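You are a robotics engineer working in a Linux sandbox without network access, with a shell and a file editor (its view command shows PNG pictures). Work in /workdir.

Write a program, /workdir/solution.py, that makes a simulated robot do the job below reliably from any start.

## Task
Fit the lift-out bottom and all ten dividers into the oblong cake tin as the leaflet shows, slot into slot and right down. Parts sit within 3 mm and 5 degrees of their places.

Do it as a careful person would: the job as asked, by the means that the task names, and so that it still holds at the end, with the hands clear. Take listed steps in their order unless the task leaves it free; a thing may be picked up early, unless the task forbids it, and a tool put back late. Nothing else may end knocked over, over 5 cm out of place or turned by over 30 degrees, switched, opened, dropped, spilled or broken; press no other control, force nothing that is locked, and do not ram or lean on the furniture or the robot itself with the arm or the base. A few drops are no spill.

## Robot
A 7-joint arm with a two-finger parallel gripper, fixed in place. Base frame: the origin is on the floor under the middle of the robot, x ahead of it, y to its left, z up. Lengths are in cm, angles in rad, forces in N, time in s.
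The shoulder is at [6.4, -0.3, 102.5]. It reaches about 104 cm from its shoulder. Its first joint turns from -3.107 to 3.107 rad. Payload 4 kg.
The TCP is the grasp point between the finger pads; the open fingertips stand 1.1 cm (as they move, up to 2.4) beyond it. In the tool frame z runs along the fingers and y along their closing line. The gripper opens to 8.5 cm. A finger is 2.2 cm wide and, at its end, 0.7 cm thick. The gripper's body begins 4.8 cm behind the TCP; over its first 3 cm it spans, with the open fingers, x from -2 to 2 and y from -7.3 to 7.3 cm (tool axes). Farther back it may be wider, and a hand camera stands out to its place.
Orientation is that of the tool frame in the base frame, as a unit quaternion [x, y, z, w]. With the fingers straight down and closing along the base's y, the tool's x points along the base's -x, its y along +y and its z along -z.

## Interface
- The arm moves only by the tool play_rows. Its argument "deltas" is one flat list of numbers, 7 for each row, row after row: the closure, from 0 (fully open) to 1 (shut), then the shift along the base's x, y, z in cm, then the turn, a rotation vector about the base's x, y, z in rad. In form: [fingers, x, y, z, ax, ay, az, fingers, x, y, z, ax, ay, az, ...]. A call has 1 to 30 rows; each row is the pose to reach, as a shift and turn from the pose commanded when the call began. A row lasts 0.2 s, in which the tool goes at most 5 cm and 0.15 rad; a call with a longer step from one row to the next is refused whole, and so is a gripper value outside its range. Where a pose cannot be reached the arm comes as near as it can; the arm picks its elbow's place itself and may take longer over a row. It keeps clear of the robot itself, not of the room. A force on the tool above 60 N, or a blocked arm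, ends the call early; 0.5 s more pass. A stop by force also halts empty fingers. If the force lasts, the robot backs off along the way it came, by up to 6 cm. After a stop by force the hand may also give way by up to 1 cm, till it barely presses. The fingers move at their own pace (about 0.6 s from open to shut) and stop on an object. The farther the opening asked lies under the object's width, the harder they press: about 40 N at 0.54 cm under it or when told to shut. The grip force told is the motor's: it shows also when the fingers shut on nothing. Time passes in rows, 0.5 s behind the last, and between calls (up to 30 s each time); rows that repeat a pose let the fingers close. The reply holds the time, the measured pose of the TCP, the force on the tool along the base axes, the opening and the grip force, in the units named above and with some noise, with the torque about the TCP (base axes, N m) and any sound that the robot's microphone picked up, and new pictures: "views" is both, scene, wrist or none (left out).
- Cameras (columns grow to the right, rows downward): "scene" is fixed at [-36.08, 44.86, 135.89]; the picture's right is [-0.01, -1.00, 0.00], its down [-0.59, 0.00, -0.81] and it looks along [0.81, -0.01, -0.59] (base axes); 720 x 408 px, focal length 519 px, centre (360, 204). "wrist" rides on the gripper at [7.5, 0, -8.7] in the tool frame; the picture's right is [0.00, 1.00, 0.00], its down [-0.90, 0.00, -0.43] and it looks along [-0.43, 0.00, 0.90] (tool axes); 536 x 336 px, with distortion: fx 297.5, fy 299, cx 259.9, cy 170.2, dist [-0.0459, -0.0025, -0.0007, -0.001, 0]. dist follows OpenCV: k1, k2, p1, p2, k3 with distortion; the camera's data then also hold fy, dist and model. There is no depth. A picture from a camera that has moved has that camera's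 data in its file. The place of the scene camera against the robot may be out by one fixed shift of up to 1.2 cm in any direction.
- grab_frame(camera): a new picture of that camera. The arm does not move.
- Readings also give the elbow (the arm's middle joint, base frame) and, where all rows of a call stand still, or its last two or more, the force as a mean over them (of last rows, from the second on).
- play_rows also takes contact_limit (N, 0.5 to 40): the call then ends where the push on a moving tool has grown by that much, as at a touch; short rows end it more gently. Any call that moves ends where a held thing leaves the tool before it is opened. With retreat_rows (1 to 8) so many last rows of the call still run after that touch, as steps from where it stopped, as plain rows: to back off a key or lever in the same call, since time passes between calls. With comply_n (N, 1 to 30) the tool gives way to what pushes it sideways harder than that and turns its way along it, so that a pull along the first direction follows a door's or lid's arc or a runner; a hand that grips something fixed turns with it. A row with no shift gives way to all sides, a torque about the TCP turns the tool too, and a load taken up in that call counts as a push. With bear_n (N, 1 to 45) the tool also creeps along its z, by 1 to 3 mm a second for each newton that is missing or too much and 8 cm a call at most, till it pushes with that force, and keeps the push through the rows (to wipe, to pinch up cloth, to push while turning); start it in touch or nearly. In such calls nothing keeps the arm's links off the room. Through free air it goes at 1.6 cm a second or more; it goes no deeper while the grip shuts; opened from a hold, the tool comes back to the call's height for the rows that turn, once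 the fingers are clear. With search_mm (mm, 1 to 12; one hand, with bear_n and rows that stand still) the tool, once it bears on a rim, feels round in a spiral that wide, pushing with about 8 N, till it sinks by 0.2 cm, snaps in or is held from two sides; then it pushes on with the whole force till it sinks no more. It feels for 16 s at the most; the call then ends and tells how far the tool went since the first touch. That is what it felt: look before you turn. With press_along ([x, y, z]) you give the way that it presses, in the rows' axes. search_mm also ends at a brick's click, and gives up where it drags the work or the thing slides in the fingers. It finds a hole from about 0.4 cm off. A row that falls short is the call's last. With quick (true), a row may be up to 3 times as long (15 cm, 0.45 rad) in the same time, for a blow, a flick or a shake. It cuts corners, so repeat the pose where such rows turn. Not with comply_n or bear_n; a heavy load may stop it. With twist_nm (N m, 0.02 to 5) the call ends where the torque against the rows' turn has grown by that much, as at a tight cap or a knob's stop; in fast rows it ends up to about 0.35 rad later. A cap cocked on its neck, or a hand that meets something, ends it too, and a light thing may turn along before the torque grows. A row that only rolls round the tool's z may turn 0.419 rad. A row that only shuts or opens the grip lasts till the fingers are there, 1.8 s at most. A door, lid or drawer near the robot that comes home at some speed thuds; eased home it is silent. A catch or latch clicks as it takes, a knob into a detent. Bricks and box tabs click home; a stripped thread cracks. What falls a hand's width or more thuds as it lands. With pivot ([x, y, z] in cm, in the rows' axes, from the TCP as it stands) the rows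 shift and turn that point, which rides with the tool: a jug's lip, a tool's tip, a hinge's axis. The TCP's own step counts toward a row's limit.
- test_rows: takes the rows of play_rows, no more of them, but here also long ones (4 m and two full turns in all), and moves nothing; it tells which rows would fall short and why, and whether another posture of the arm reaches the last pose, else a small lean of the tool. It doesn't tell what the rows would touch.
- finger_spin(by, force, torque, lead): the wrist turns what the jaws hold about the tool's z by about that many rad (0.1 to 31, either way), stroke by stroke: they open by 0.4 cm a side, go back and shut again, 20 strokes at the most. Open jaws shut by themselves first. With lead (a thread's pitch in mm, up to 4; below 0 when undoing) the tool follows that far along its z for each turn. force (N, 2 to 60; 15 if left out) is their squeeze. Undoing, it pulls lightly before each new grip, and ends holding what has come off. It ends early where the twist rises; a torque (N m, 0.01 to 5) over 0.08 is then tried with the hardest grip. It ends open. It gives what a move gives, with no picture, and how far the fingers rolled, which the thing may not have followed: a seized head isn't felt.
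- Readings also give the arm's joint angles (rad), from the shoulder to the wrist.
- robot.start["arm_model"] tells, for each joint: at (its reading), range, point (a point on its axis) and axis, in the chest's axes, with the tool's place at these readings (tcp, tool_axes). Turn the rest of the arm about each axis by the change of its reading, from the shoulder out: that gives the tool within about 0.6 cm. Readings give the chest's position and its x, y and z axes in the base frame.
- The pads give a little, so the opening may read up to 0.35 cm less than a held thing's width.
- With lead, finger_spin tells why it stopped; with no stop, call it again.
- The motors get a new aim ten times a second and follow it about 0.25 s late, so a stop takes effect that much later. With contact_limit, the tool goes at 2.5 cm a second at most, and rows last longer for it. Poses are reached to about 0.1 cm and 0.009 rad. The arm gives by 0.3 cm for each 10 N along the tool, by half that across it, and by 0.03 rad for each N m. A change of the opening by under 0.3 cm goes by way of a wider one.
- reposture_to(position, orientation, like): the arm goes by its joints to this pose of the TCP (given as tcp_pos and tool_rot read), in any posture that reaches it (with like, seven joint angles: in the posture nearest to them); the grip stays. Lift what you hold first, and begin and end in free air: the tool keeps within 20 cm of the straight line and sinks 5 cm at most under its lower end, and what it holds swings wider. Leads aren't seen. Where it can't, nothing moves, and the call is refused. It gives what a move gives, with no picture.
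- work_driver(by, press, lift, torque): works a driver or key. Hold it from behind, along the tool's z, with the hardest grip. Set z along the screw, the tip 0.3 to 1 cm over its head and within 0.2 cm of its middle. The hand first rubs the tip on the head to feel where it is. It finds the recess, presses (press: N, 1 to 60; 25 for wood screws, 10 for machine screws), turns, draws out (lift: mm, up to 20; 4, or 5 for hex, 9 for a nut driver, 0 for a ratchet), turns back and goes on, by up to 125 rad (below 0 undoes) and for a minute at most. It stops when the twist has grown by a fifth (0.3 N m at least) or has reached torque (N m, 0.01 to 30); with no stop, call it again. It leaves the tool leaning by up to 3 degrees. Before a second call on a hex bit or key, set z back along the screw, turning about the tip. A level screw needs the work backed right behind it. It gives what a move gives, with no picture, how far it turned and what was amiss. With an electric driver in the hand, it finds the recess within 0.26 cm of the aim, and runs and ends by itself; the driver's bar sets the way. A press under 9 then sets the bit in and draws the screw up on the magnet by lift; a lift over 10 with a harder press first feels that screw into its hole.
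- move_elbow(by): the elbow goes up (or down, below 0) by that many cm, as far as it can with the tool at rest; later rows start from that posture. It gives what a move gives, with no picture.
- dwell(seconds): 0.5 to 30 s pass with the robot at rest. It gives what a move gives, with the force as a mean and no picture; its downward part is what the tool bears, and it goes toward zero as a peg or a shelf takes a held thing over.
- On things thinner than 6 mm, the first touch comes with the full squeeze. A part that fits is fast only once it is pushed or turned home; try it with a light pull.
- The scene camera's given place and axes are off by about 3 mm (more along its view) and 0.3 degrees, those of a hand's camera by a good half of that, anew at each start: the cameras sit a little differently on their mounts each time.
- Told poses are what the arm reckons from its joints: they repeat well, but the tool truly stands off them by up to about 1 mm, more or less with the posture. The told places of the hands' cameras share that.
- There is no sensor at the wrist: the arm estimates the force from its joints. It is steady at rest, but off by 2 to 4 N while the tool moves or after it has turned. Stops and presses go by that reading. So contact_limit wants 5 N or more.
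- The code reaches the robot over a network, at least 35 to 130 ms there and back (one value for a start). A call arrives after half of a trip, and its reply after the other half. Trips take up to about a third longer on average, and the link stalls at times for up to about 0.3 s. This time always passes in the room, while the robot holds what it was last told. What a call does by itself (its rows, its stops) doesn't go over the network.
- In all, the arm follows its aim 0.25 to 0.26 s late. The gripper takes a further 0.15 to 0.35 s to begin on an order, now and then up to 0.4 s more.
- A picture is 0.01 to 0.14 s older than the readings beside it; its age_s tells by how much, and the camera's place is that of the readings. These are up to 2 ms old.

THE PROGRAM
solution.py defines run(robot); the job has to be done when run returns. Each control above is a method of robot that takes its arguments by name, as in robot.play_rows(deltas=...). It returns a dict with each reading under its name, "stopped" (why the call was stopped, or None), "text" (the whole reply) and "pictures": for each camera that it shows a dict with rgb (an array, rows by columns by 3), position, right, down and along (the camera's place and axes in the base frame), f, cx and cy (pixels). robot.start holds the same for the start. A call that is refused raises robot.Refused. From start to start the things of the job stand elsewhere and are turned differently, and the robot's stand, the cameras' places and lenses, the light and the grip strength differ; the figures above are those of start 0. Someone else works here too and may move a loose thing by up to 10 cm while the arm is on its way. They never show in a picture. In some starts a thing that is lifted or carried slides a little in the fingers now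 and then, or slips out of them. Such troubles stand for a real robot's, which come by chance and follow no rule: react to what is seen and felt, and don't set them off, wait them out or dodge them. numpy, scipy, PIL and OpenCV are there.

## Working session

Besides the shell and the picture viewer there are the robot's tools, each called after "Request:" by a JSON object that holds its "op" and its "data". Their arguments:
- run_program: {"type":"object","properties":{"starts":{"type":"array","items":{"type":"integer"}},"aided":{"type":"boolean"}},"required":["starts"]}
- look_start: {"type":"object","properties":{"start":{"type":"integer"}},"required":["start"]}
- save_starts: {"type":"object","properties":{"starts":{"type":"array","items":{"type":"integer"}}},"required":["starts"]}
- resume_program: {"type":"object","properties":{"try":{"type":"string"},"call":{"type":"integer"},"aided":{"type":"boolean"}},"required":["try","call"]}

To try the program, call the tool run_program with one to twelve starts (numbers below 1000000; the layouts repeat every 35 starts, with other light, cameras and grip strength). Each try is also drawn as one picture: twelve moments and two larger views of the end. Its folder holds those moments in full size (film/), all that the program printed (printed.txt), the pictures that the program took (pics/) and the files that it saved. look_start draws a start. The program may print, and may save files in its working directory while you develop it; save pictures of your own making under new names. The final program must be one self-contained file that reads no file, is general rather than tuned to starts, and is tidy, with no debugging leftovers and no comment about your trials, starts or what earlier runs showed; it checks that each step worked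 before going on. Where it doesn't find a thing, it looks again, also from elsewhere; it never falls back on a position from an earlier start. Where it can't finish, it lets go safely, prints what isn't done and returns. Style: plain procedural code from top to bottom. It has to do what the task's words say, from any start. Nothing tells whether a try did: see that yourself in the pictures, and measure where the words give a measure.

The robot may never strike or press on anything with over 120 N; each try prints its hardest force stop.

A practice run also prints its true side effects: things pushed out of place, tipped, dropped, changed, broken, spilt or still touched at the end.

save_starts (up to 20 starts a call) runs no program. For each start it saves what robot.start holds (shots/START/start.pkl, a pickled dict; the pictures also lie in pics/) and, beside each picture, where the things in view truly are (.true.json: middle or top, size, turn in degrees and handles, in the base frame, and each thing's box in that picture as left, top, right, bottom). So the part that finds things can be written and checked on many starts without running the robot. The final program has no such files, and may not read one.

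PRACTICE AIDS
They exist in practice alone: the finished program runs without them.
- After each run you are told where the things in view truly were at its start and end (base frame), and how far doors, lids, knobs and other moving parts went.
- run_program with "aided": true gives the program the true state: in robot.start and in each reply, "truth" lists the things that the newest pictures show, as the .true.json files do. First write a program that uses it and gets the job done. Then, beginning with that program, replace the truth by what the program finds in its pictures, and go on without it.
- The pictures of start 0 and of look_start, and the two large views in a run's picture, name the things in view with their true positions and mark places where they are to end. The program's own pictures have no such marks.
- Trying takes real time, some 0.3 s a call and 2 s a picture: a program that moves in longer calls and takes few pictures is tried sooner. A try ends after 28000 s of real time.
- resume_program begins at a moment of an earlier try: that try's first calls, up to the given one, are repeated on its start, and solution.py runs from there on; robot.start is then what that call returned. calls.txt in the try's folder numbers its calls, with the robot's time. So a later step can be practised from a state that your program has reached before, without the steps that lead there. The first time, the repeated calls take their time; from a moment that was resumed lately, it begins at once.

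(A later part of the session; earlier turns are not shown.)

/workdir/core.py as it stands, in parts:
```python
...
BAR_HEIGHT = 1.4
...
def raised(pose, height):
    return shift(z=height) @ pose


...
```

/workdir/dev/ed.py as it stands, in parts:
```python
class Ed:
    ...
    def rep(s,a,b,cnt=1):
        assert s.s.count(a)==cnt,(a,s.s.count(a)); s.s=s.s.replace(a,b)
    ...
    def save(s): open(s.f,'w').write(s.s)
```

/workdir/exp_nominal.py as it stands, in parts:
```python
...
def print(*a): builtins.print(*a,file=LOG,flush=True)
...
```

Request:
{"op": "run_program", "data": {"starts": [141,142,143,144,145,146,147,148,149,150,151,152]}}

```text
start 141: the program ran to its end; ended at 454 s after 202 calls; force stops 0; side effects: none; picture: runs/061_start141/film.png
truly, at the start (base frame, cm): lift-out bottom middle [39.2, 33.6, 77.1], turned -45.0 degrees; long divider middle [27.4, 59.6, 76.2], turned 45.0 degrees; long divider middle [30.3, 56.6, 76.2], turned 45.0 degrees; long divider middle [33.3, 53.7, 76.2], turned 45.0 degrees; short divider middle [55.5, 12.4, 76.2], turned -45.0 degrees; short divider middle [58.7, 15.6, 76.2], turned -45.0 degrees; short divider middle [61.9, 18.7, 76.2], turned -45.0 degrees; short divider middle [65.1, 21.9, 76.2], turned -45.0 degrees; short divider middle [68.2, 25.1, 76.2], turned -45.0 degrees; short divider middle [71.4, 28.3, 76.2], turned -45.0 degrees; short divider middle [74.6, 31.5, 76.2], turned -45.0 degrees; divider board middle [48.4, 38.5, 74.3], turned -45.0 degrees; oblong cake tin middle [52.2, 46.5, 76.4], turned -45.0 degrees
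truly, at the end (base frame, cm): lift-out bottom middle [52.2, 46.5, 77.4], turned -45.0 degrees; long divider middle [49.4, 43.7, 76.7], turned 135.0 degrees; long divider middle [52.2, 46.4, 76.7], turned 135.0 degrees; long divider middle [54.9, 49.2, 76.7], turned 135.0 degrees; short divider middle [44.8, 53.9, 76.7], turned 45.0 degrees; short divider middle [47.3, 51.4, 76.7], turned 45.0 degrees; short divider middle [49.8, 48.9, 76.7], turned 45.0 degrees; short divider middle [52.2, 46.5, 76.7], turned 45.0 degrees; short divider middle [54.7, 44.0, 76.7], turned 45.0 degrees; short divider middle [57.1, 41.5, 76.7], turned 45.0 degrees; short divider middle [59.6, 39.1, 76.7], turned 45.0 degrees; oblong cake tin middle [52.1, 46.5, 76.4], turned -45.0 degrees; divider board middle [48.4, 38.5, 74.3], turned -45.0 degrees; leaflet middle [66.1, 69.0, 86.3], turned -38.0 degrees
The bottom and all ten dividers are in the tin.

start 142: the program ran to its end; ended at 485 s after 207 calls; force stops 0; side effects: none; picture: runs/061_start142/film.png
truly, at the start (base frame, cm): lift-out bottom middle [25.1, 40.7, 77.1], turned -45.0 degrees; long divider middle [13.2, 66.7, 76.2], turned 45.0 degrees; long divider middle [16.2, 63.7, 76.2], turned 45.0 degrees; long divider middle [19.2, 60.7, 76.2], turned 45.0 degrees; short divider middle [41.4, 19.4, 76.2], turned -45.0 degrees; short divider middle [44.5, 22.6, 76.2], turned -45.0 degrees; short divider middle [47.7, 25.8, 76.2], turned -45.0 degrees; short divider middle [50.9, 29.0, 76.2], turned -45.0 degrees; short divider middle [54.1, 32.2, 76.2], turned -45.0 degrees; short divider middle [57.3, 35.4, 76.2], turned -45.0 degrees; short divider middle [60.5, 38.5, 76.2],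 turned -45.0 degrees; divider board middle [34.3, 45.6, 74.3], turned -45.0 degrees; oblong cake tin middle [38.0, 53.6, 76.4], turned -45.0 degrees
truly, at the end (base frame, cm): lift-out bottom middle [38.1, 53.5, 77.4], turned -45.0 degrees; long divider middle [35.4, 50.6, 76.7], turned 135.0 degrees; long divider middle [38.1, 53.4, 76.7], turned 135.0 degrees; long divider middle [40.9, 56.2, 76.7], turned 135.0 degrees; short divider middle [30.7, 60.8, 76.7], turned 45.0 degrees; short divider middle [33.1, 58.3, 76.7], turned 45.0 degrees; short divider middle [35.6, 55.8, 76.7], turned 45.0 degrees; short divider middle [38.2, 53.4, 76.7], turned 45.0 degrees; short divider middle [40.6, 50.9, 76.7], turned 45.0 degrees; short divider middle [43.2, 48.5, 76.7], turned 45.0 degrees; short divider middle [45.6, 46.0, 76.7], turned 45.0 degrees; oblong cake tin middle [38.1, 53.5, 76.4], turned -45.0 degrees; divider board middle [34.3, 45.6, 74.3], turned -45.0 degrees; leaflet middle [56.4, 70.3, 86.3], turned -41.0 degrees
The bottom and all ten dividers are in the tin.

start 143: the program ran to its end; ended at 438 s after 193 calls; force stops 0; side effects: none; picture: runs/061_start143/film.png
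truly, at the start (base frame, cm): lift-out bottom middle [35.7, 37.1, 77.1], turned -45.0 degrees; long divider middle [23.8, 63.1, 76.2], turned 45.0 degrees; long divider middle [26.8, 60.2, 76.2], turned 45.0 degrees; long divider middle [29.8, 57.2, 76.2], turned 45.0 degrees; short divider middle [52.0, 15.9, 76.2], turned -45.0 degrees; short divider middle [55.2, 19.1, 76.2], turned -45.0 degrees; short divider middle [58.3, 22.3, 76.2], turned -45.0 degrees; short divider middle [61.5, 25.5, 76.2], turned -45.0 degrees; short divider middle [64.7, 28.6, 76.2], turned -45.0 degrees; short divider middle [67.9, 31.8, 76.2], turned -45.0 degrees; short divider middle [71.1, 35.0, 76.2], turned -45.0 degrees
truly, at the end (base frame, cm): lift-out bottom middle [48.6, 50.1, 77.4], turned -45.0 degrees; long divider middle [45.8, 47.4, 76.7], turned 135.0 degrees; long divider middle [48.6, 50.1, 76.7], turned 135.0 degrees; long divider middle [51.3, 52.9, 76.7], turned 135.0 degrees; short divider middle [41.2, 57.5, 76.7], turned 45.0 degrees; short divider middle [43.6, 55.0, 76.7], turned 45.0 degrees; short divider middle [46.1, 52.6, 76.7], turned 45.0 degrees; short divider middle [48.6, 50.2, 76.7], turned 45.0 degrees; short divider middle [51.0, 47.6, 76.7], turned 45.0 degrees; short divider middle [53.6, 45.2, 76.7], turned 45.0 degrees; short divider middle [56.1, 42.8, 76.7], turned 45.0 degrees; oblong cake tin middle [48.6, 50.1, 76.4], turned -45.0 degrees; divider board middle [44.9, 42.1, 74.3], turned -45.0 degrees; leaflet middle [71.9, 64.3, 86.3], turned -45.0 degrees
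The bottom and all ten dividers are in the tin.

start 144: the program ran to its end; ended at 444 s after 192 calls; force stops 0; side effects: none; picture: runs/061_start144/film.png
truly, at the start (base frame, cm): lift-out bottom middle [39.2, 33.6, 77.1], turned -45.0 degrees; long divider middle [27.4, 59.6, 76.2], turned 45.0 degrees; long divider middle [30.3, 56.6, 76.2], turned 45.0 degrees; long divider middle [33.3, 53.7, 76.2], turned 45.0 degrees; short divider middle [55.5, 12.4, 76.2], turned -45.0 degrees; short divider middle [58.7, 15.6, 76.2], turned -45.0 degrees; short divider middle [61.9, 18.7, 76.2], turned -45.0 degrees; short divider middle [65.1, 21.9, 76.2], turned -45.0 degrees; short divider middle [68.2, 25.1, 76.2], turned -45.0 degrees; short divider middle [71.4, 28.3, 76.2], turned -45.0 degrees; short divider middle [74.6, 31.5, 76.2], turned -45.0 degrees; divider board middle [48.4, 38.5, 74.3], turned -45.0 degrees; oblong cake tin middle [52.2, 46.5, 76.4], turned -45.0 degrees
truly, at the end (base frame, cm): lift-out bottom middle [52.2, 46.6, 77.4], turned -45.0 degrees; long divider middle [49.4, 43.8, 76.7], turned 135.0 degrees; long divider middle [52.2, 46.6, 76.7], turned 135.0 degrees; long divider middle [54.9, 49.3, 76.7], turned 135.0 degrees; short divider middle [44.7, 54.0, 76.7], turned 45.0 degrees; short divider middle [47.2, 51.5, 76.7], turned 45.0 degrees; short divider middle [49.7, 49.0, 76.7], turned 45.0 degrees; short divider middle [52.3, 46.6, 76.7], turned 45.0 degrees; short divider middle [54.7, 44.1, 76.7], turned 45.0 degrees; short divider middle [57.1, 41.7, 76.7], turned 45.0 degrees; short divider middle [59.6, 39.2, 76.7], turned 45.0 degrees; oblong cake tin middle [52.1, 46.6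, 76.4], turned -45.0 degrees; divider board middle [48.4, 38.5, 74.3], turned -45.0 degrees; leaflet middle [76.9, 57.9, 86.3], turned -39.0 degrees
The bottom and all ten dividers are in the tin.

start 145: the program ran to its end; ended at 466 s after 198 calls; force stops 0; side effects: none; picture: runs/061_start145/film.png
truly, at the start (base frame, cm): lift-out bottom middle [39.2, 40.7, 77.1], turned -45.0 degrees; long divider middle [27.4, 66.7, 76.2], turned 45.0 degrees; long divider middle [30.3, 63.7, 76.2], turned 45.0 degrees; long divider middle [33.3, 60.7, 76.2], turned 45.0 degrees; short divider middle [55.5, 19.4, 76.2], turned -45.0 degrees; short divider middle [58.7, 22.6, 76.2], turned -45.0 degrees; short divider middle [61.9, 25.8, 76.2], turned -45.0 degrees; short divider middle [65.1, 29.0, 76.2], turned -45.0 degrees; short divider middle [68.2, 32.2, 76.2], turned -45.0 degrees; short divider middle [71.4, 35.4, 76.2], turned -45.0 degrees; short divider middle [74.6, 38.5, 76.2], turned -45.0 degrees; divider board middle [48.4, 45.6, 74.3], turned -45.0 degrees; green t-shirt middle [13.9, 76.1, 76.0], its own corners (two of the hem, then the upper outer ends) [[12.2, 80.7, 73.6], [13.4, 74.7, 76.1], [13.9, 88.7, 73.6], [5.9, 72.4, 73.5]], the middle of its top edge [26.4, 77.3, 73.7], 20% lying open
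truly, at the end (base frame, cm): lift-out bottom middle [52.2, 53.6, 77.4], turned -45.0 degrees; long divider middle [49.3, 50.9, 76.7], turned 135.0 degrees; long divider middle [52.1, 53.7, 76.7], turned 135.0 degrees; long divider middle [54.9, 56.4, 76.7], turned 135.0 degrees; short divider middle [44.7, 61.1, 76.7], turned 45.0 degrees; short divider middle [47.1, 58.6, 76.7], turned 45.0 degrees; short divider middle [49.6, 56.2, 76.7], turned 45.0 degrees; short divider middle [52.1, 53.6, 76.7], turned 45.0 degrees; short divider middle [54.6, 51.2, 76.7], turned 45.0 degrees; short divider middle [57.1, 48.7, 76.7], turned 45.0 degrees; short divider middle [59.6, 46.3, 76.7], turned 45.0 degrees; oblong cake tin middle [52.1, 53.7, 76.4], turned -45.0 degrees; divider board middle [48.4, 45.6, 74.3], turned -45.0 degrees; leaflet middle [72.1, 68.2, 86.3], turned -40.0 degrees
A part has slipped out of the fingers.
The bottom and all ten dividers are in the tin.

start 146: the program ran to its end; ended at 201 s after 90 calls; force stops 0; side effects: none; picture: runs/061_start146/film.png
truly, at the start (base frame, cm): lift-out bottom middle [39.2, 26.5, 77.1], turned -45.0 degrees; long divider middle [27.4, 52.5, 76.2], turned 45.0 degrees; long divider middle [30.3, 49.6, 76.2], turned 45.0 degrees; long divider middle [33.3, 46.6, 76.2], turned 45.0 degrees; short divider middle [55.5, 5.3, 76.2], turned -45.0 degrees; short divider middle [58.7, 8.5, 76.2], turned -45.0 degrees; short divider middle [61.9, 11.7, 76.2], turned -45.0 degrees; short divider middle [65.1, 14.8, 76.2], turned -45.0 degrees; short divider middle [68.2, 18.0, 76.2], turned -45.0 degrees; short divider middle [71.4, 21.2, 76.2], turned -45.0 degrees; short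 divider middle [74.6, 24.4, 76.2], turned -45.0 degrees; divider board middle [48.4, 31.5, 74.3], turned -45.0 degrees; oblong cake tin middle [52.2, 39.5, 76.4], turned -45.0 degrees
truly, at the end (base frame, cm): lift-out bottom middle [52.3, 39.4, 77.4], turned -45.0 degrees; long divider middle [29.9, 50.9, 77.6], turned 60.0 degrees; long divider middle [52.3, 39.4, 76.7], turned 135.0 degrees; long divider middle [55.0, 42.2, 76.7], turned 135.0 degrees; short divider middle [55.5, 5.3, 76.2], turned -45.0 degrees; short divider middle [58.7, 8.5, 76.2], turned -45.0 degrees; short divider middle [61.9, 11.7, 76.2], turned -45.0 degrees; short divider middle [65.1, 14.8, 76.2], turned -45.0 degrees; short divider middle [68.2, 18.0, 76.2], turned -45.0 degrees; short divider middle [71.4, 21.2, 76.2], turned -45.0 degrees; short divider middle [74.6, 24.4, 76.2], turned -45.0 degrees; divider board middle [48.4, 31.5, 74.3], turned -45.0 degrees; oblong cake tin middle [52.1, 39.4, 76.4], turned -45.0 degrees; leaflet middle [66.5, 56.4, 86.3], turned -47.0 degrees; green t-shirt middle [13.9, 61.9, 76.0], its own corners (two of the hem, then the upper outer ends) [[12.2, 66.6, 73.6], [13.4, 60.5, 76.1], [13.9, 74.5, 73.6], [5.9, 58.2, 73.5]], the middle of its top edge [26.4, 63.2, 73.7], 20% lying open
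A part has slipped out of the fingers.
No long divider stands in the rack; a fallen one is sought.
Not finished: no long divider was found on the board. Still to be fitted: 1 x long divider, 7 x short divider.

start 147: the program ran to its end; ended at 457 s after 204 calls; force stops 0; side effects: none; picture: runs/061_start147/film.png
truly, at the start (base frame, cm): lift-out bottom middle [27.4, 27.6, 77.1], turned 136.0 degrees; long divider middle [16.8, 56.1, 76.2], turned 45.0 degrees; long divider middle [19.7, 53.1, 76.2], turned 45.0 degrees; long divider middle [22.7, 50.1, 76.2], turned 45.0 degrees; short divider middle [44.9, 8.8, 76.2], turned -45.0 degrees; short divider middle [48.1, 12.0, 76.2], turned -45.0 degrees; short divider middle [51.3, 15.2, 76.2], turned -45.0 degrees; short divider middle [54.4, 18.4, 76.2], turned -45.0 degrees; short divider middle [57.6, 21.6, 76.2], turned -45.0 degrees; short divider middle [60.8, 24.7, 76.2], turned -45.0 degrees; short divider middle [64.0, 27.9, 76.2], turned -45.0 degrees; divider board middle [37.8, 35.0, 74.3], turned -45.0 degrees; oblong cake tin middle [41.6, 43.0, 76.4], turned -45.0 degrees
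truly, at the end (base frame, cm): lift-out bottom middle [41.7, 43.0, 77.4], turned 135.0 degrees; long divider middle [38.9, 40.2, 76.7], turned 135.0 degrees; long divider middle [41.7, 43.0, 76.7], turned 135.0 degrees; long divider middle [44.4, 45.8, 76.7], turned 135.0 degrees; short divider middle [34.3, 50.5, 76.7], turned 45.0 degrees; short divider middle [36.8, 48.0, 76.7], turned 45.0 degrees; short divider middle [39.2, 45.5, 76.7], turned 45.0 degrees; short divider middle [41.7, 43.0, 76.7], turned 45.0 degrees; short divider middle [44.2, 40.5, 76.7], turned 45.0 degrees; short divider middle [46.7, 38.1, 76.7], turned 45.0 degrees; short divider middle [49.2, 35.6, 76.7], turned 45.0 degrees; oblong cake tin middle [41.5, 43.0, 76.4], turned -45.0 degrees; divider board middle [37.8, 35.0, 74.3], turned -45.0 degrees; leaflet middle [62.2, 57.6, 86.3], turned -40.0 degrees
The bottom and all ten dividers are in the tin.

start 148: the program ran to its end; ended at 507 s after 223 calls; force stops 0; side effects: none; picture: runs/061_start148/film.png
truly, at the start (base frame, cm): lift-out bottom middle [39.2, 33.6, 77.1], turned -45.0 degrees; long divider middle [27.4, 59.6, 76.2], turned 45.0 degrees; long divider middle [30.3, 56.6, 76.2], turned 45.0 degrees; long divider middle [33.3, 53.7, 76.2], turned 45.0 degrees; short divider middle [55.5, 12.4, 76.2], turned -45.0 degrees; short divider middle [58.7, 15.6, 76.2], turned -45.0 degrees; short divider middle [61.9, 18.7, 76.2], turned -45.0 degrees; short divider middle [65.1, 21.9, 76.2], turned -45.0 degrees; short divider middle [68.2, 25.1, 76.2], turned -45.0 degrees; short divider middle [71.4, 28.3, 76.2], turned -45.0 degrees; short divider middle [74.6, 31.5, 76.2],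 turned -45.0 degrees; green t-shirt middle [13.9, 69.0, 76.0], its own corners (two of the hem, then the upper outer ends) [[12.2, 73.7, 73.6], [13.4, 67.6, 76.1], [13.9, 81.6, 73.6], [5.9, 65.3, 73.5]], the middle of its top edge [26.4, 70.2, 73.7], 20% lying open; divider board middle [48.4, 38.5, 74.3], turned -45.0 degrees; oblong cake tin middle [52.2, 46.5, 76.4], turned -45.0 degrees
truly, at the end (base frame, cm): lift-out bottom middle [52.2, 46.5, 77.4], turned -45.0 degrees; long divider middle [49.4, 43.7, 76.7], turned 135.0 degrees; long divider middle [52.2, 46.5, 76.7], turned 135.0 degrees; long divider middle [54.9, 49.2, 76.7], turned 135.0 degrees; short divider middle [44.7, 53.9, 76.7], turned 45.0 degrees; short divider middle [47.2, 51.4, 76.7], turned 45.0 degrees; short divider middle [49.7, 48.9, 76.7], turned 45.0 degrees; short divider middle [52.2, 46.5, 76.7], turned 45.0 degrees; short divider middle [54.7, 44.0, 76.7], turned 45.0 degrees; short divider middle [57.2, 41.5, 76.7], turned 45.0 degrees; short divider middle [59.7, 39.1, 76.7], turned 45.0 degrees; oblong cake tin middle [52.1, 46.5, 76.4], turned -45.0 degrees; divider board middle [48.4, 38.5, 74.3], turned -45.0 degrees; leaflet middle [73.5, 61.5, 86.3], turned -52.0 degrees
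A short divider stopped 3.4 cm over its seat and is lifted out again.
A part has slipped out of the fingers.
The bottom and all ten dividers are in the tin.

start 149: the program ran to its end; ended at 462 s after 197 calls; force stops 0; side effects: none; picture: runs/061_start149/film.png
truly, at the start (base frame, cm): lift-out bottom middle [32.2, 40.7, 77.1], turned -45.0 degrees; long divider middle [20.3, 66.7, 76.2], turned 45.0 degrees; long divider middle [23.3, 63.7, 76.2], turned 45.0 degrees; long divider middle [26.2, 60.7, 76.2], turned 45.0 degrees; short divider middle [48.4, 19.4, 76.2], turned -45.0 degrees; short divider middle [51.6, 22.6, 76.2], turned -45.0 degrees; short divider middle [54.8, 25.8, 76.2], turned -45.0 degrees; short divider middle [58.0, 29.0, 76.2], turned -45.0 degrees; short divider middle [61.2, 32.2, 76.2], turned -45.0 degrees; short divider middle [64.3, 35.4, 76.2], turned -45.0 degrees; short divider middle [67.5, 38.5, 76.2], turned -45.0 degrees; folded maroon t-shirt middle [74.8, 15.0, 76.1], turned -44.0 degrees; folded grey t-shirt middle [75.1, 15.9, 74.0], turned -46.0 degrees
truly, at the end (base frame, cm): lift-out bottom middle [45.1, 53.5, 77.4], turned -45.0 degrees; long divider middle [42.4, 50.7, 76.7], turned 135.0 degrees; long divider middle [45.1, 53.4, 76.7], turned 135.0 degrees; long divider middle [47.9, 56.2, 76.7], turned 135.0 degrees; short divider middle [37.7, 60.7, 76.7], turned 45.0 degrees; short divider middle [40.2, 58.4, 76.7], turned 46.0 degrees; short divider middle [42.6, 55.9, 76.7], turned 45.0 degrees; short divider middle [45.2, 53.5, 76.7], turned 46.0 degrees; short divider middle [47.7, 51.0, 76.7], turned 45.0 degrees; short divider middle [50.1, 48.6, 76.7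], turned 46.0 degrees; short divider middle [52.6, 46.1, 76.7], turned 46.0 degrees; oblong cake tin middle [45.1, 53.5, 76.4], turned -45.0 degrees; divider board middle [41.4, 45.6, 74.3], turned -45.0 degrees; leaflet middle [68.1, 70.0, 86.3], turned -48.0 degrees
The bottom and all ten dividers are in the tin.

start 150: the program ran to its end; ended at 605 s after 270 calls; force stops 0; side effects: none; picture: runs/061_start150/film.png
truly, at the start (base frame, cm): lift-out bottom middle [32.2, 33.6, 77.1], turned -45.0 degrees; long divider middle [20.3, 59.6, 76.2], turned 45.0 degrees; long divider middle [23.3, 56.6, 76.2], turned 45.0 degrees; long divider middle [26.2, 53.7, 76.2], turned 45.0 degrees; short divider middle [48.4, 12.4, 76.2], turned -45.0 degrees; short divider middle [51.6, 15.6, 76.2], turned -45.0 degrees; short divider middle [54.8, 18.7, 76.2], turned -45.0 degrees; short divider middle [58.0, 21.9, 76.2], turned -45.0 degrees; short divider middle [61.2, 25.1, 76.2], turned -45.0 degrees; short divider middle [64.3, 28.3, 76.2], turned -45.0 degrees; short divider middle [67.5, 31.5, 76.2], turned -45.0 degrees; divider board middle [41.4, 38.5, 74.3], turned -45.0 degrees; oblong cake tin middle [45.1, 46.5, 76.4], turned -45.0 degrees
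truly, at the end (base frame, cm): lift-out bottom middle [45.2, 46.4, 77.4], turned -45.0 degrees; long divider middle [42.4, 43.6, 76.7], turned 135.0 degrees; long divider middle [45.1, 46.3, 76.7], turned 135.0 degrees; long divider middle [47.9, 49.1, 76.7], turned 135.0 degrees; short divider middle [37.7, 53.7, 76.7], turned 45.0 degrees; short divider middle [40.2, 51.2, 76.7], turned 45.0 degrees; short divider middle [42.7, 48.8, 76.7], turned 45.0 degrees; short divider middle [45.1, 46.2, 76.7], turned 45.0 degrees; short divider middle [47.6, 43.9, 76.7], turned 45.0 degrees; short divider middle [50.1, 41.4, 76.7], turned 45.0 degrees; short divider middle [52.6, 38.9, 76.7], turned 45.0 degrees; oblong cake tin middle [45.1, 46.4, 76.4], turned -45.0 degrees; divider board middle [41.4, 38.5, 74.3], turned -45.0 degrees; leaflet middle [61.0, 66.4, 86.3], turned -53.0 degrees
A short divider stopped 2.0 cm over its seat and is lifted out again.
A short divider stopped 2.0 cm over its seat and is lifted out again.
A short divider stopped 2.0 cm over its seat and is lifted out again.
A short divider stopped 2.0 cm over its seat and is lifted out again.
A short divider stopped 4.0 cm over its seat and is lifted out again.
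A short divider stopped 4.0 cm over its seat and is lifted out again.
A short divider stopped 1.9 cm over its seat and is lifted out again.
The bottom and all ten dividers are in the tin.

start 151: the program ran to its end; ended at 505 s after 218 calls; force stops 0; side effects: none; picture: runs/061_start151/film.png
truly, at the start (base frame, cm): lift-out bottom middle [25.1, 40.7, 77.1], turned -45.0 degrees; long divider middle [13.2, 66.7, 76.2], turned 45.0 degrees; long divider middle [16.2, 63.7, 76.2], turned 45.0 degrees; long divider middle [19.2, 60.7, 76.2], turned 45.0 degrees; short divider middle [41.4, 19.4, 76.2], turned -45.0 degrees; short divider middle [44.5, 22.6, 76.2], turned -45.0 degrees; short divider middle [47.7, 25.8, 76.2], turned -45.0 degrees; short divider middle [50.9, 29.0, 76.2], turned -45.0 degrees; short divider middle [54.1, 32.2, 76.2], turned -45.0 degrees; short divider middle [57.3, 35.4, 76.2], turned -45.0 degrees; short divider middle [60.5, 38.5, 76.2], turned -45.0 degrees; folded maroon t-shirt middle [67.7, 15.0, 76.1], turned -44.0 degrees; folded grey t-shirt middle [68.0, 15.9, 74.0], turned -46.0 degrees; divider board middle [34.3, 45.6, 74.3], turned -45.0 degrees
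truly, at the end (base frame, cm): lift-out bottom middle [38.1, 53.7, 77.4], turned -45.0 degrees; long divider middle [35.3, 50.9, 76.7], turned 135.0 degrees; long divider middle [38.1, 53.7, 76.7], turned 135.0 degrees; long divider middle [40.8, 56.5, 76.7], turned 135.0 degrees; short divider middle [30.7, 61.1, 76.7], turned 45.0 degrees; short divider middle [33.1, 58.6, 76.7], turned 45.0 degrees; short divider middle [35.6, 56.2, 76.7], turned 45.0 degrees; short divider middle [38.1, 53.7, 76.7], turned 45.0 degrees; short divider middle [40.6, 51.3, 76.7], turned 45.0 degrees; short divider middle [43.1, 48.8, 76.7], turned 45.0 degrees; short divider middle [45.6, 46.3, 76.7], turned 45.0 degrees; oblong cake tin middle [38.0, 53.7, 76.4], turned -45.0 degrees; divider board middle [34.3, 45.6, 74.3], turned -45.0 degrees; leaflet middle [56.4, 67.0, 86.3], turned -48.0 degrees
A short divider stopped 3.7 cm over its seat and is lifted out again.
A short divider stopped 3.5 cm over its seat and is lifted out again.
A short divider stopped 3.6 cm over its seat and is lifted out again.
The bottom and all ten dividers are in the tin.

start 152: the program ran to its end; ended at 484 s after 210 calls; force stops 0; side effects: none; picture: runs/061_start152/film.png
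truly, at the start (base frame, cm): lift-out bottom middle [39.2, 40.7, 77.1], turned -45.0 degrees; long divider middle [27.4, 66.7, 76.2], turned 45.0 degrees; long divider middle [30.3, 63.7, 76.2], turned 45.0 degrees; long divider middle [33.3, 60.7, 76.2], turned 45.0 degrees; short divider middle [55.5, 19.4, 76.2], turned -45.0 degrees; short divider middle [58.7, 22.6, 76.2], turned -45.0 degrees; short divider middle [61.9, 25.8, 76.2], turned -45.0 degrees; short divider middle [65.1, 29.0, 76.2], turned -45.0 degrees; short divider middle [68.2, 32.2, 76.2], turned -45.0 degrees; short divider middle [71.4, 35.4, 76.2], turned -45.0 degrees; short divider middle [74.6, 38.5, 76.2], turned -45.0 degrees
truly, at the end (base frame, cm): lift-out bottom middle [52.3, 53.7, 77.4], turned -45.0 degrees; long divider middle [49.5, 51.0, 76.7], turned 135.0 degrees; long divider middle [52.3, 53.7, 76.7], turned 135.0 degrees; long divider middle [55.1, 56.5, 76.7], turned 135.0 degrees; short divider middle [44.9, 61.2, 76.7], turned 45.0 degrees; short divider middle [47.3, 58.8, 76.7], turned 45.0 degrees; short divider middle [49.8, 56.3, 76.7], turned 44.0 degrees; short divider middle [52.3, 53.8, 76.7], turned 45.0 degrees; short divider middle [54.8, 51.3, 76.7], turned 45.0 degrees; short divider middle [57.2, 48.8, 76.7], turned 45.0 degrees; short divider middle [59.7, 46.3, 76.7], turned 45.0 degrees; oblong cake tin middle [52.2, 53.7, 76.4], turned -45.0 degrees; divider board middle [48.4, 45.6, 74.3], turned -45.0 degrees; leaflet middle [76.6, 65.6, 86.3], turned -42.0 degrees
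A short divider stopped 3.6 cm over its seat and is lifted out again.
A short divider stopped 3.7 cm over its seat and is lifted out again.
The bottom and all ten dividers are in the tin.
```

```bash
cd /workdir; cat runs/061_start146/calls.txt | tail -30; ls runs/061_start146/pics | tail -20; cmp core.py solution.py && echo same
```

```text
61 140.0 s play_rows
62 141.2 s play_rows
63 142.4 s play_rows
64 144.2 s play_rows
65 146.2 s play_rows
66 147.5 s play_rows
67 151.1 s play_rows
68 154.9 s play_rows
69 156.5 s play_rows
70 158.1 s play_rows
71 160.9 s play_rows
72 162.6 s play_rows
73 165.8 s play_rows
74 167.8 s play_rows
75 168.9 s play_rows
76 170.7 s play_rows
77 172.8 s play_rows
78 173.8 s play_rows
79 176.2 s play_rows
80 177.8 s play_rows
81 179.4 s play_rows
82 181.0 s play_rows
83 182.8 s play_rows
84 184.4 s play_rows
85 188.0 s play_rows
86 189.4 s play_rows
87 193.0 s play_rows
88 195.1 s play_rows
89 197.0 s play_rows
90 200.7 s play_rows
105_wrist.json
105_wrist.png
106_wrist.json
106_wrist.png
108_wrist.json
108_wrist.png
109_wrist.json
109_wrist.png
110_wrist.json
110_wrist.png
111_wrist.json
111_wrist.png
112_wrist.json
112_wrist.png
114_wrist.json
114_wrist.png
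115_wrist.json
115_wrist.png
116_wrist.json
116_wrist.png
same
```

View /workdir/runs/061_start146/film.png

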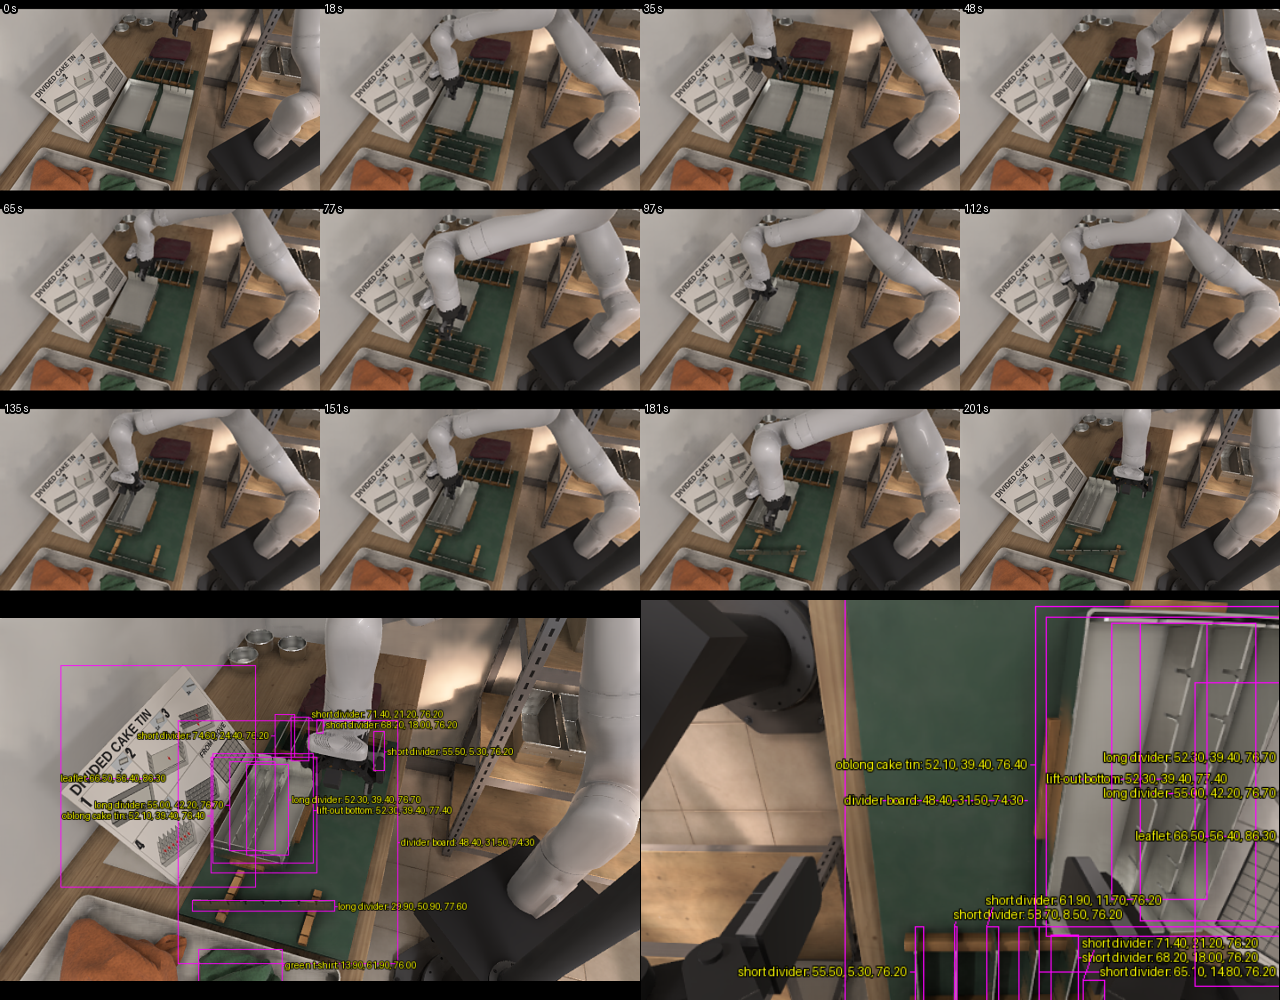

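```bash
cd /workdir && ls runs/061_start146/pics | grep png | tr '\n' ' '; python3 - <<'E'
from PIL import Image
import glob
fs=sorted(glob.glob('/workdir/runs/061_start146/pics/*_wrist.png'))[-12:]
W,H=402,252
m=Image.new('RGB',(W*4,H*3))
for i,f in enumerate(fs):
    m.paste(Image.open(f).resize((W,H)),((i%4)*W,(i//4)*H))
m.save('/workdir/dev/m.png'); print([f[-13:-10] for f in fs])
E
cat dev/harness.py; cat dev/e6.py; cat dev/ed.py; cat dev/sh.sh
```

```text
000_scene.png 000_wrist.png 003_wrist.png 004_wrist.png 010_wrist.png 012_wrist.png 013_wrist.png 015_wrist.png 016_wrist.png 024_wrist.png 041_wrist.png 042_wrist.png 050_wrist.png 066_wrist.png 067_wrist.png 077_wrist.png 092_wrist.png 093_wrist.png 101_wrist.png 103_wrist.png 104_wrist.png 105_wrist.png 106_wrist.png 108_wrist.png 109_wrist.png 110_wrist.png 111_wrist.png 112_wrist.png 114_wrist.png 115_wrist.png 116_wrist.png ['103', '104', '105', '106', '108', '109', '110', '111', '112', '114', '115', '116']


# ======== dev harness ========
import time as _time, pickle as _pickle, builtins as _b
np.set_printoptions(suppress=True,precision=2,linewidth=220,floatmode='fixed')
_LOG=open('log.txt','w'); _J={}
_B=turn(z=-np.pi/4)[:3,:3]
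def _log(*a): _b.print(*a,file=_LOG,flush=True)
def _bf(p): return (np.array(p)-_J['o'])@_B
def _truth(cam='scene'):
    if not _J['aided']: return []
    return _J['robot'].grab_frame(camera=cam).get('truth',[])
def _near(key,want,things):
    c=[(_bf(t['centre'])-want,t) for t in things if key in t['name'] and 'board' not in t['name']]
    if not c: return None
    d,t=min(c,key=lambda x:norm(x[0])); return d,round((t['yaw']+45+45)%90-45,1),t['tilt']
class _Rob:
    def __init__(s,r): s.r=r; s.n=0; s.start=r.start; s.Refused=r.Refused
    def __getattr__(s,k):
        f=getattr(s.r,k)
        def g(**kw):
            s.n+=1
            try: return f(**kw)
            except s.Refused as x: _log('REFUSED',k,str(x)[:200]); raise
        return g
def _wrap(name,after=None,before=None):
    f=globals()[name]
    def g(*a,**k):
        if before: before(*a,**k)
        r=f(*a,**k)
        if after: after(r,*a,**k)
        return r
    globals()[name]=g
_move=move
def move(job,goal,fingers,**k):
    _J['job']=job
    try: _move(job,goal,fingers,**k)
    except Slipped:
        _log('SLIP call',job.robot.n,'t',job.reading['t'],'since grip %.1f'%(job.reading['t']-_J.get('tg',0)),'tcp',_bf(job.tool[:3,3]),job.reading['stopped'])
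        if _J['aided']:
            job.robot.dwell(seconds=1.5)
            _log('   AFTER',[(t['name'][:2],_bf(t['centre']),t['yaw'],t['tilt']) for t in _truth() if ('divider' in t['name'] or 'bottom' in t['name']) and 'board' not in t['name'] and (t['tilt']>0 or t['centre'][2] not in(76.2,76.7,77.4))])
        raise
    e=between(goal,job.tool); r=job.reading; _J.setdefault('el',[]).append(_bf(r['elbow']))
    _log('    .',job.robot.n,r['t'],_bf(job.tool[:3,3]),'e',e[:3]@_B,np.round(e[3:]@_B*1000).astype(int),'F',np.round(np.array(r['wrist_force'])@_B).astype(int),'op',r['opening'],(r['stopped'] or '')[:50])
_search=search
def search(*a):
    r=_search(*a); _J['score']=r[1]; return r
_refine=refine
def refine(*a):
    r=_refine(*a); _J['agree']=r[2]; return r
def _pp(p): return None if p is None else np.r_[_bf(p[:3,3]),(np.degrees(np.arctan2(p[1,0],p[0,0]))+90)%90-45]
_wrap('locate',lambda r,job,view,guess,marks,*a:_log('  locate',len(marks),_pp(r),'score %.2f agree %.2f'%(_J['score'],_J['agree'])))
_wrap('find_divider',lambda r,job,kind,n:_log('  found',kind.name[:2],_pp(r[0]),'HIGH' if r[0] is not None and r[0][2,3]-r[1][2,3]>1 else '','agree %.2f'%_J['agree']))
_wrap('approach',lambda r,job,g:_log('  APPROACH',r,_bf(job.reading['elbow']),np.array(job.reading['joint angles'])-elbow_up(g),job.reading['stopped']))

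_wrap('survey_tin',lambda r,job:_log('TIN',_pp(job.tin),'agree %.2f'%_J['agree'],'mount',between(np.eye(4),job.mount)*[1,1,1,100,100,100]))
_wrap('press_on',lambda r,job,*a:_log('  press %.2f'%r,'call',job.robot.n))
def _tk(r,job,sheet,hold):
    _J['tg']=job.reading['t']; _log('  take',_pp(sheet),offset(hold,job.hold)[[0,2,4]] if r else None,'call',job.robot.n,'ff',job.reading['finger_force'])
_wrap('take',_tk)
_wrap('lower_divider',lambda r,job,*a:_log('  lowered %.2f'%r,'call',job.robot.n),lambda job,kind,seat,low:_J.update(seat=seat,hold=job.hold,first=True,kind=kind))
_wrap('level_divider',lambda r,job,kind,seat:_log('  LEVELLED dz %.2f'%(job.hold[2,3]-_J['hold'][2,3]),'call',job.robot.n))
def _sl(r,job,slots):
    _J['bot']=r[2]; _log('  sight tin',offset(job.tin,r[1])[:2],'bottom',offset(job.bottom,r[2])[:2],'hold',r[0][:2,3],'b',offset(r[1],r[2])[0].round(2))
_wrap('sight_long',_sl)
_wrap('lower_bottom',lambda r,job,*a:_log('  bottom lowered',r,'call',job.robot.n))
_wrap('lies_as_seen',lambda r,job,*a:_log('  as seen',r,'%.2f'%_J['score']))
_wrap('draw_clear',lambda r,job,*a:_log('  DRAWN call',job.robot.n))
_wrap('put_back',lambda r,job,*a:_log('  PUTBACK call',job.robot.n))
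def _tr(r,job,goal,fingers):
    if job.hold is not None and _J.pop('first',None) and _J['aided'] and (PROBE==2 or PROBE and _J['kind'] is LONG):
        th=_truth(); b=[t for t in th if 'bottom' in t['name']]; c=[t for t in th if 'cake tin' in t['name']]
        if b and c:
            mid=job.tool@inv(_J['hold'])@shift(z=-2)
            want=_bf(b[0]['centre'])+(inv(_J['bot'] if _J['kind'] is LONG else job.bottom)@mid)[:3,3]+[0,0,2.9]
            _log('  HELD',_near('divider',want,th),'b true',(_bf(b[0]['centre'])-_bf(c[0]['centre']))[:2],b[0]['yaw'])
_wrap('trim',_tr)
PROBE=0
_run=run
def run(robot):
    rob=_Rob(robot); _J['robot']=rob; _J['aided']='truth' in robot.start; _J['o']=np.zeros(3)
    if _J['aided']:
        s=[t for t in robot.start['truth'] if t['name']=='short divider']
        l=[t for t in robot.start['truth'] if t['name']=='long divider']
        if s and l:
            U0=round(((np.array(s[0]['centre'])@_B)[0]-25.5)/5)*5+2; V0=round(((np.array(l[0]['centre'])@_B)[1]-61.5)/5)*5+61.5
            _J['o']=_B@[U0,V0,0]; _log('STAND',U0,V0)
    t0=_time.process_time()
    _run(rob)
    th=_truth()+_truth('wrist')
    el=np.array(_J['el']); d=norm(el[:,:2]-[44,-48],axis=1); _log('ELBOW nearest to shelf',el[d.argmin()],'%.0f'%d.min(),'maxU %.0f minU %.0f minz %.0f'%(el[:,0].max(),el[:,0].min(),el[:,2].min()))
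    _log('END cpu %.0f'%(_time.process_time()-t0),sorted({(t['name'][:2],t['centre'][2],t['tilt']) for t in th if ('divider' in t['name'] or 'bottom' in t['name']) and 'board' not in t['name']}))

# ---- forced drops
def _loose(kind):
    th=_truth()+_truth('wrist'); out={}
    for t in th:
        if t['name']==kind.name:
            c=_bf(t['centre'])
            if not(-17<c[0]<11 and 0<c[1]<16.5) and (t['tilt']>1 or abs(t['centre'][2]-76.2)>.15): out[tuple(np.round(c,1))]=(c,round((t['yaw']+45+45)%90-45),t['tilt'])
    return list(out.values())
def _drop(job,kind,sheet,over,rng):
    if not take(job,sheet,choose_hold(kind,sheet,sheet)): return
    side=rng.choice([-1,1]); h=rng.uniform(2,7)
    try:
        travel(job,on_sheet(raised(sheet,8),job.hold),SHUT,stride=1.5)
        spot=raised(over,h)@shift(0,side*rng.uniform(.45,.8))@turn(x=-side*(0.06),y=rng.normal(0,.03))
        travel(job,raised(on_sheet(spot,job.hold),8-h),SHUT); travel(job,on_sheet(spot,job.hold),SHUT,rests=3)
        job.hold=None; move(job,job.aim,NARROW,rests=5); move(job,raised(job.aim,5),NARROW)
    except Slipped: move(job,raised(job.aim,3),NARROW)
    _log('DROP',kind.name[:2],_bf(over[:3,3])[:2].round(1),'side',side,'h %.1f'%h,'->',_loose(kind),'call',job.robot.n)
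_fd=fit_divider
def fit_divider(job,kind,number):
    rng=_J.setdefault('rng',np.random.default_rng(int(abs(job.tin[0,3]*1e4))))
    n=len(kind.seats)
    if number==0: _J['which']=rng.integers(n-1)
    if number==_J['which'] and (number>0 or kind is LONG):
        s=ready_divider(job,kind,number)[0]; _drop(job,kind,s,s,rng)
    if number==n-1:
        for trial in range(TRIALS[kind is SHORT]):
            s=ready_divider(job,kind,number if trial==0 else 1)[0]; _log(' READY call',job.robot.n)
            over=job.board@kind.racks[rng.integers(0,2) if kind is LONG else rng.integers(1,6)]
            if trial==1 and rng.random()<.6: over=raised(job.board@kind.rest,-1.3)
            _drop(job,kind,s,over,rng)
    return _fd(job,kind,number)
TRIALS=(1,2)
_se2=search
def search(view,mount,pose,marks,spans,step):
    r=_se2(view,mount,pose,marks,spans,step)
    if spans[2]==0.8:
        _J.setdefault('sc',[]).append(round(float(r[1]),2))
        if step==0.4 or len(_J['sc'])%2: _pickle.dump((view.picture,view.tool,mount,pose,_J['o']),open('flat_%d.pkl'%_J['robot'].n,'wb'))
    return r
_wrap('find_fallen',lambda r,job,kind:_log('   FALLEN',_bf(r[:3,3])[:2],'%.0f'%np.degrees(offset(job.board@kind.bed,r)[5]),_J.pop('sc'),'true',_loose(kind),'call',job.robot.n))
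_wrap('grip',lambda r,job,goal,hold,width:(width>1 or not r) and _log('   GRIP',width,r,'op',job.reading['opening'],'z %.2f'%(goal[2,3]-74.2)))
_wrap('take_fallen',None,lambda job,kind:_log(' LIES',_loose(kind),'call',job.robot.n))
_wrap('scoop',lambda r,job,*a:_log('   SCOOP',r))
_wrap('give_up',lambda r,job,*a:_log('   GIVEUP',_J.get('sc'),'call',job.robot.n))
class Ed:
    def __init__(s,f='/workdir/core.py'): s.f=f; s.s=open(f).read()
    def rep(s,a,b,cnt=1):
        assert s.s.count(a)==cnt,(a,s.s.count(a)); s.s=s.s.replace(a,b)
    def cut(s,a,b,new):
        i=s.s.index(a); j=s.s.index(b,i) if b else len(s.s); s.s=s.s[:i]+new+s.s[j:]
    def save(s): open(s.f,'w').write(s.s)
#!/bin/bash
# sh.sh RUN [pattern]  short log
for d in /workdir/runs/$1_start*; do echo "== $(basename $d) $(head -1 $d/log.txt) $(cat $d/printed.txt | tail -2)"; grep -E "${2:-HELD|lowered|LEVEL|SLIP|AFTER|END|None|sight}" $d/log.txt | sed 's/array//g; s/np.float64//g' | cut -c1-170; done
```

View /workdir/dev/m.png

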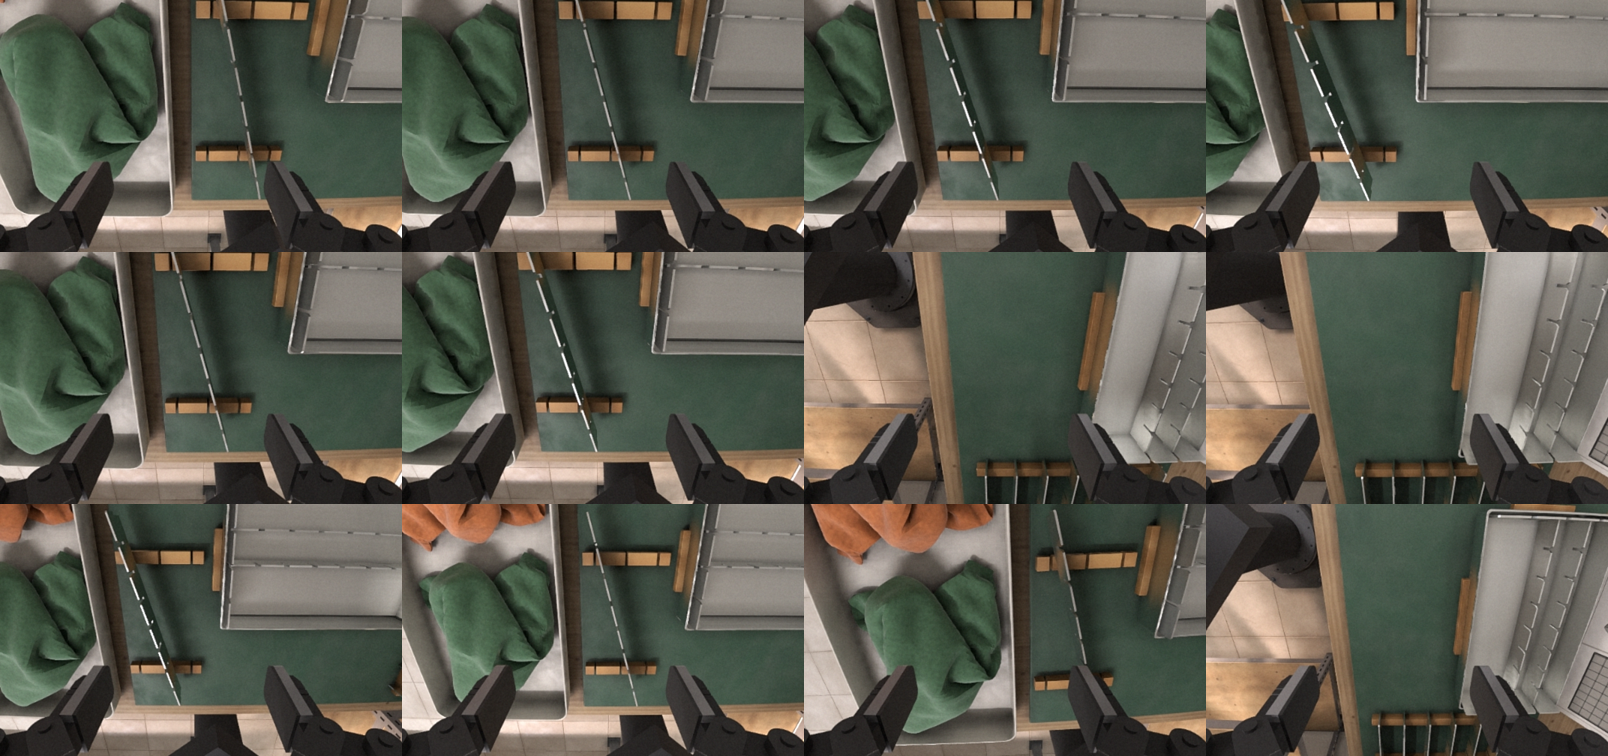

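```bash
cd /workdir && cat > dev/edit29.py <<'E'
import sys; sys.path.insert(0,'/workdir/dev')
from ed import Ed
e=Ed()
e.rep('''    It may stand in its slot or, if it clearly looks so, beside it on the rack's bars.
''','''    It may stand in its slot or, if it clearly looks so, beside it or askew on the rack's bars.
''')
e.rep('''            for sheet, doubt in ((home, 0), (raised(home, BAR_HEIGHT), 0.04)):
                for spans in ((0, 1.2, 0, 0.03), (3.0, 0.2, 0, 0.01)):
''','''            for sheet, across, doubt in ((home, (0, 1.2, 0, 0.03), 0),
                                         (raised(home, BAR_HEIGHT), (0, 2.4, 0, 0.6), 0.04)):
                for spans in (across, (3.0, 0.2, 0, 0.01)):
''')
e.save()
E
python3 dev/edit29.py && cat core.py dev/harness.py > solution.py && cat dev/e14.py | head -40; cat dev/exp_head.py | head -40
```

```text
def fit_bottom(job):
    rng = np.random.default_rng(int(abs(job.tin[0, 3] * 1e4)))
    for kind, n in [(SHORT, 1)] * 2 + [(SHORT, 2)] * 2 + [(LONG, 1)] * 3 + [(LONG, 0)] * 2:
        sheet, home = find_divider(job, kind, n)
        if sheet is None: continue
        try:
            if not take(job, sheet, pinch(0, 1.3, 0) if rng.random() < .7 else choose_hold(kind, sheet, sheet)): continue
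            travel(job, on_sheet(raised(sheet, 8), job.hold), SHUT, stride=1.5)
            dy = rng.uniform(-.3, .3); t = job.reading['t']
            put_back(job, home @ shift(y=dy))
        except Slipped:
            move(job, raised(job.aim, 3), NARROW); _log('RES slip'); continue
        _log('RES', kind.name[:2], 'dy %.2f' % dy, 't %.0f' % (job.reading['t'] - t), _near(kind.name, _bf(home[:3, 3]) - [0, 0, 2], _truth()))
    import os; _LOG.flush(); os._exit(3)
_m3 = move
def move(job, goal, fingers, **k):
    _m3(job, goal, fingers, **k)
    if 'search_mm' in k: _log('SEARCH', job.reading['stopped'], '|', [l for l in job.reading['text'].split('\n') if 'sank' in l or 'felt' in l or 'touch' in l][:1])

# ======== experiment head ========
np.set_printoptions(suppress=True,precision=2,linewidth=220,floatmode='fixed')
_B=turn(z=-np.pi/4)[:3,:3]; _O=np.zeros(3)
def bf(p): return (np.array(p)-_O)@_B
def mk(robot,U0,V0):
    global _O
    _O=_B@[U0,V0,0]
    job=SimpleNamespace(robot=robot,mount=np.eye(4),hold=None); note_reading(job,robot.start); job.aim=job.tool
    return job
def dv(pose,u=0,v=0,z=0): return shift(*(_B@[u,v,z]))@pose
def state(job,tag=''):
    th=job.robot.grab_frame(camera='scene').get('truth',[])
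    me=bf(job.tool[:3,3]); out=[]
    for key in('long divider','lift-out','cake tin'):
        c=[t for t in th if key in t['name']]
        if c:
            t=min(c,key=lambda t:norm((bf(t['centre'])-me)[:2])); out.append(f"{key[:4]} {bf(t['centre'])} y{(t['yaw']+90)%90-45:.0f} t{t['tilt']}")
    print(tag,'tcp',me,'F',np.round(np.array(job.reading['wrist_force'])@_B).astype(int),'|',' | '.join(out),'STOP' if job.reading['stopped'] else '')
```

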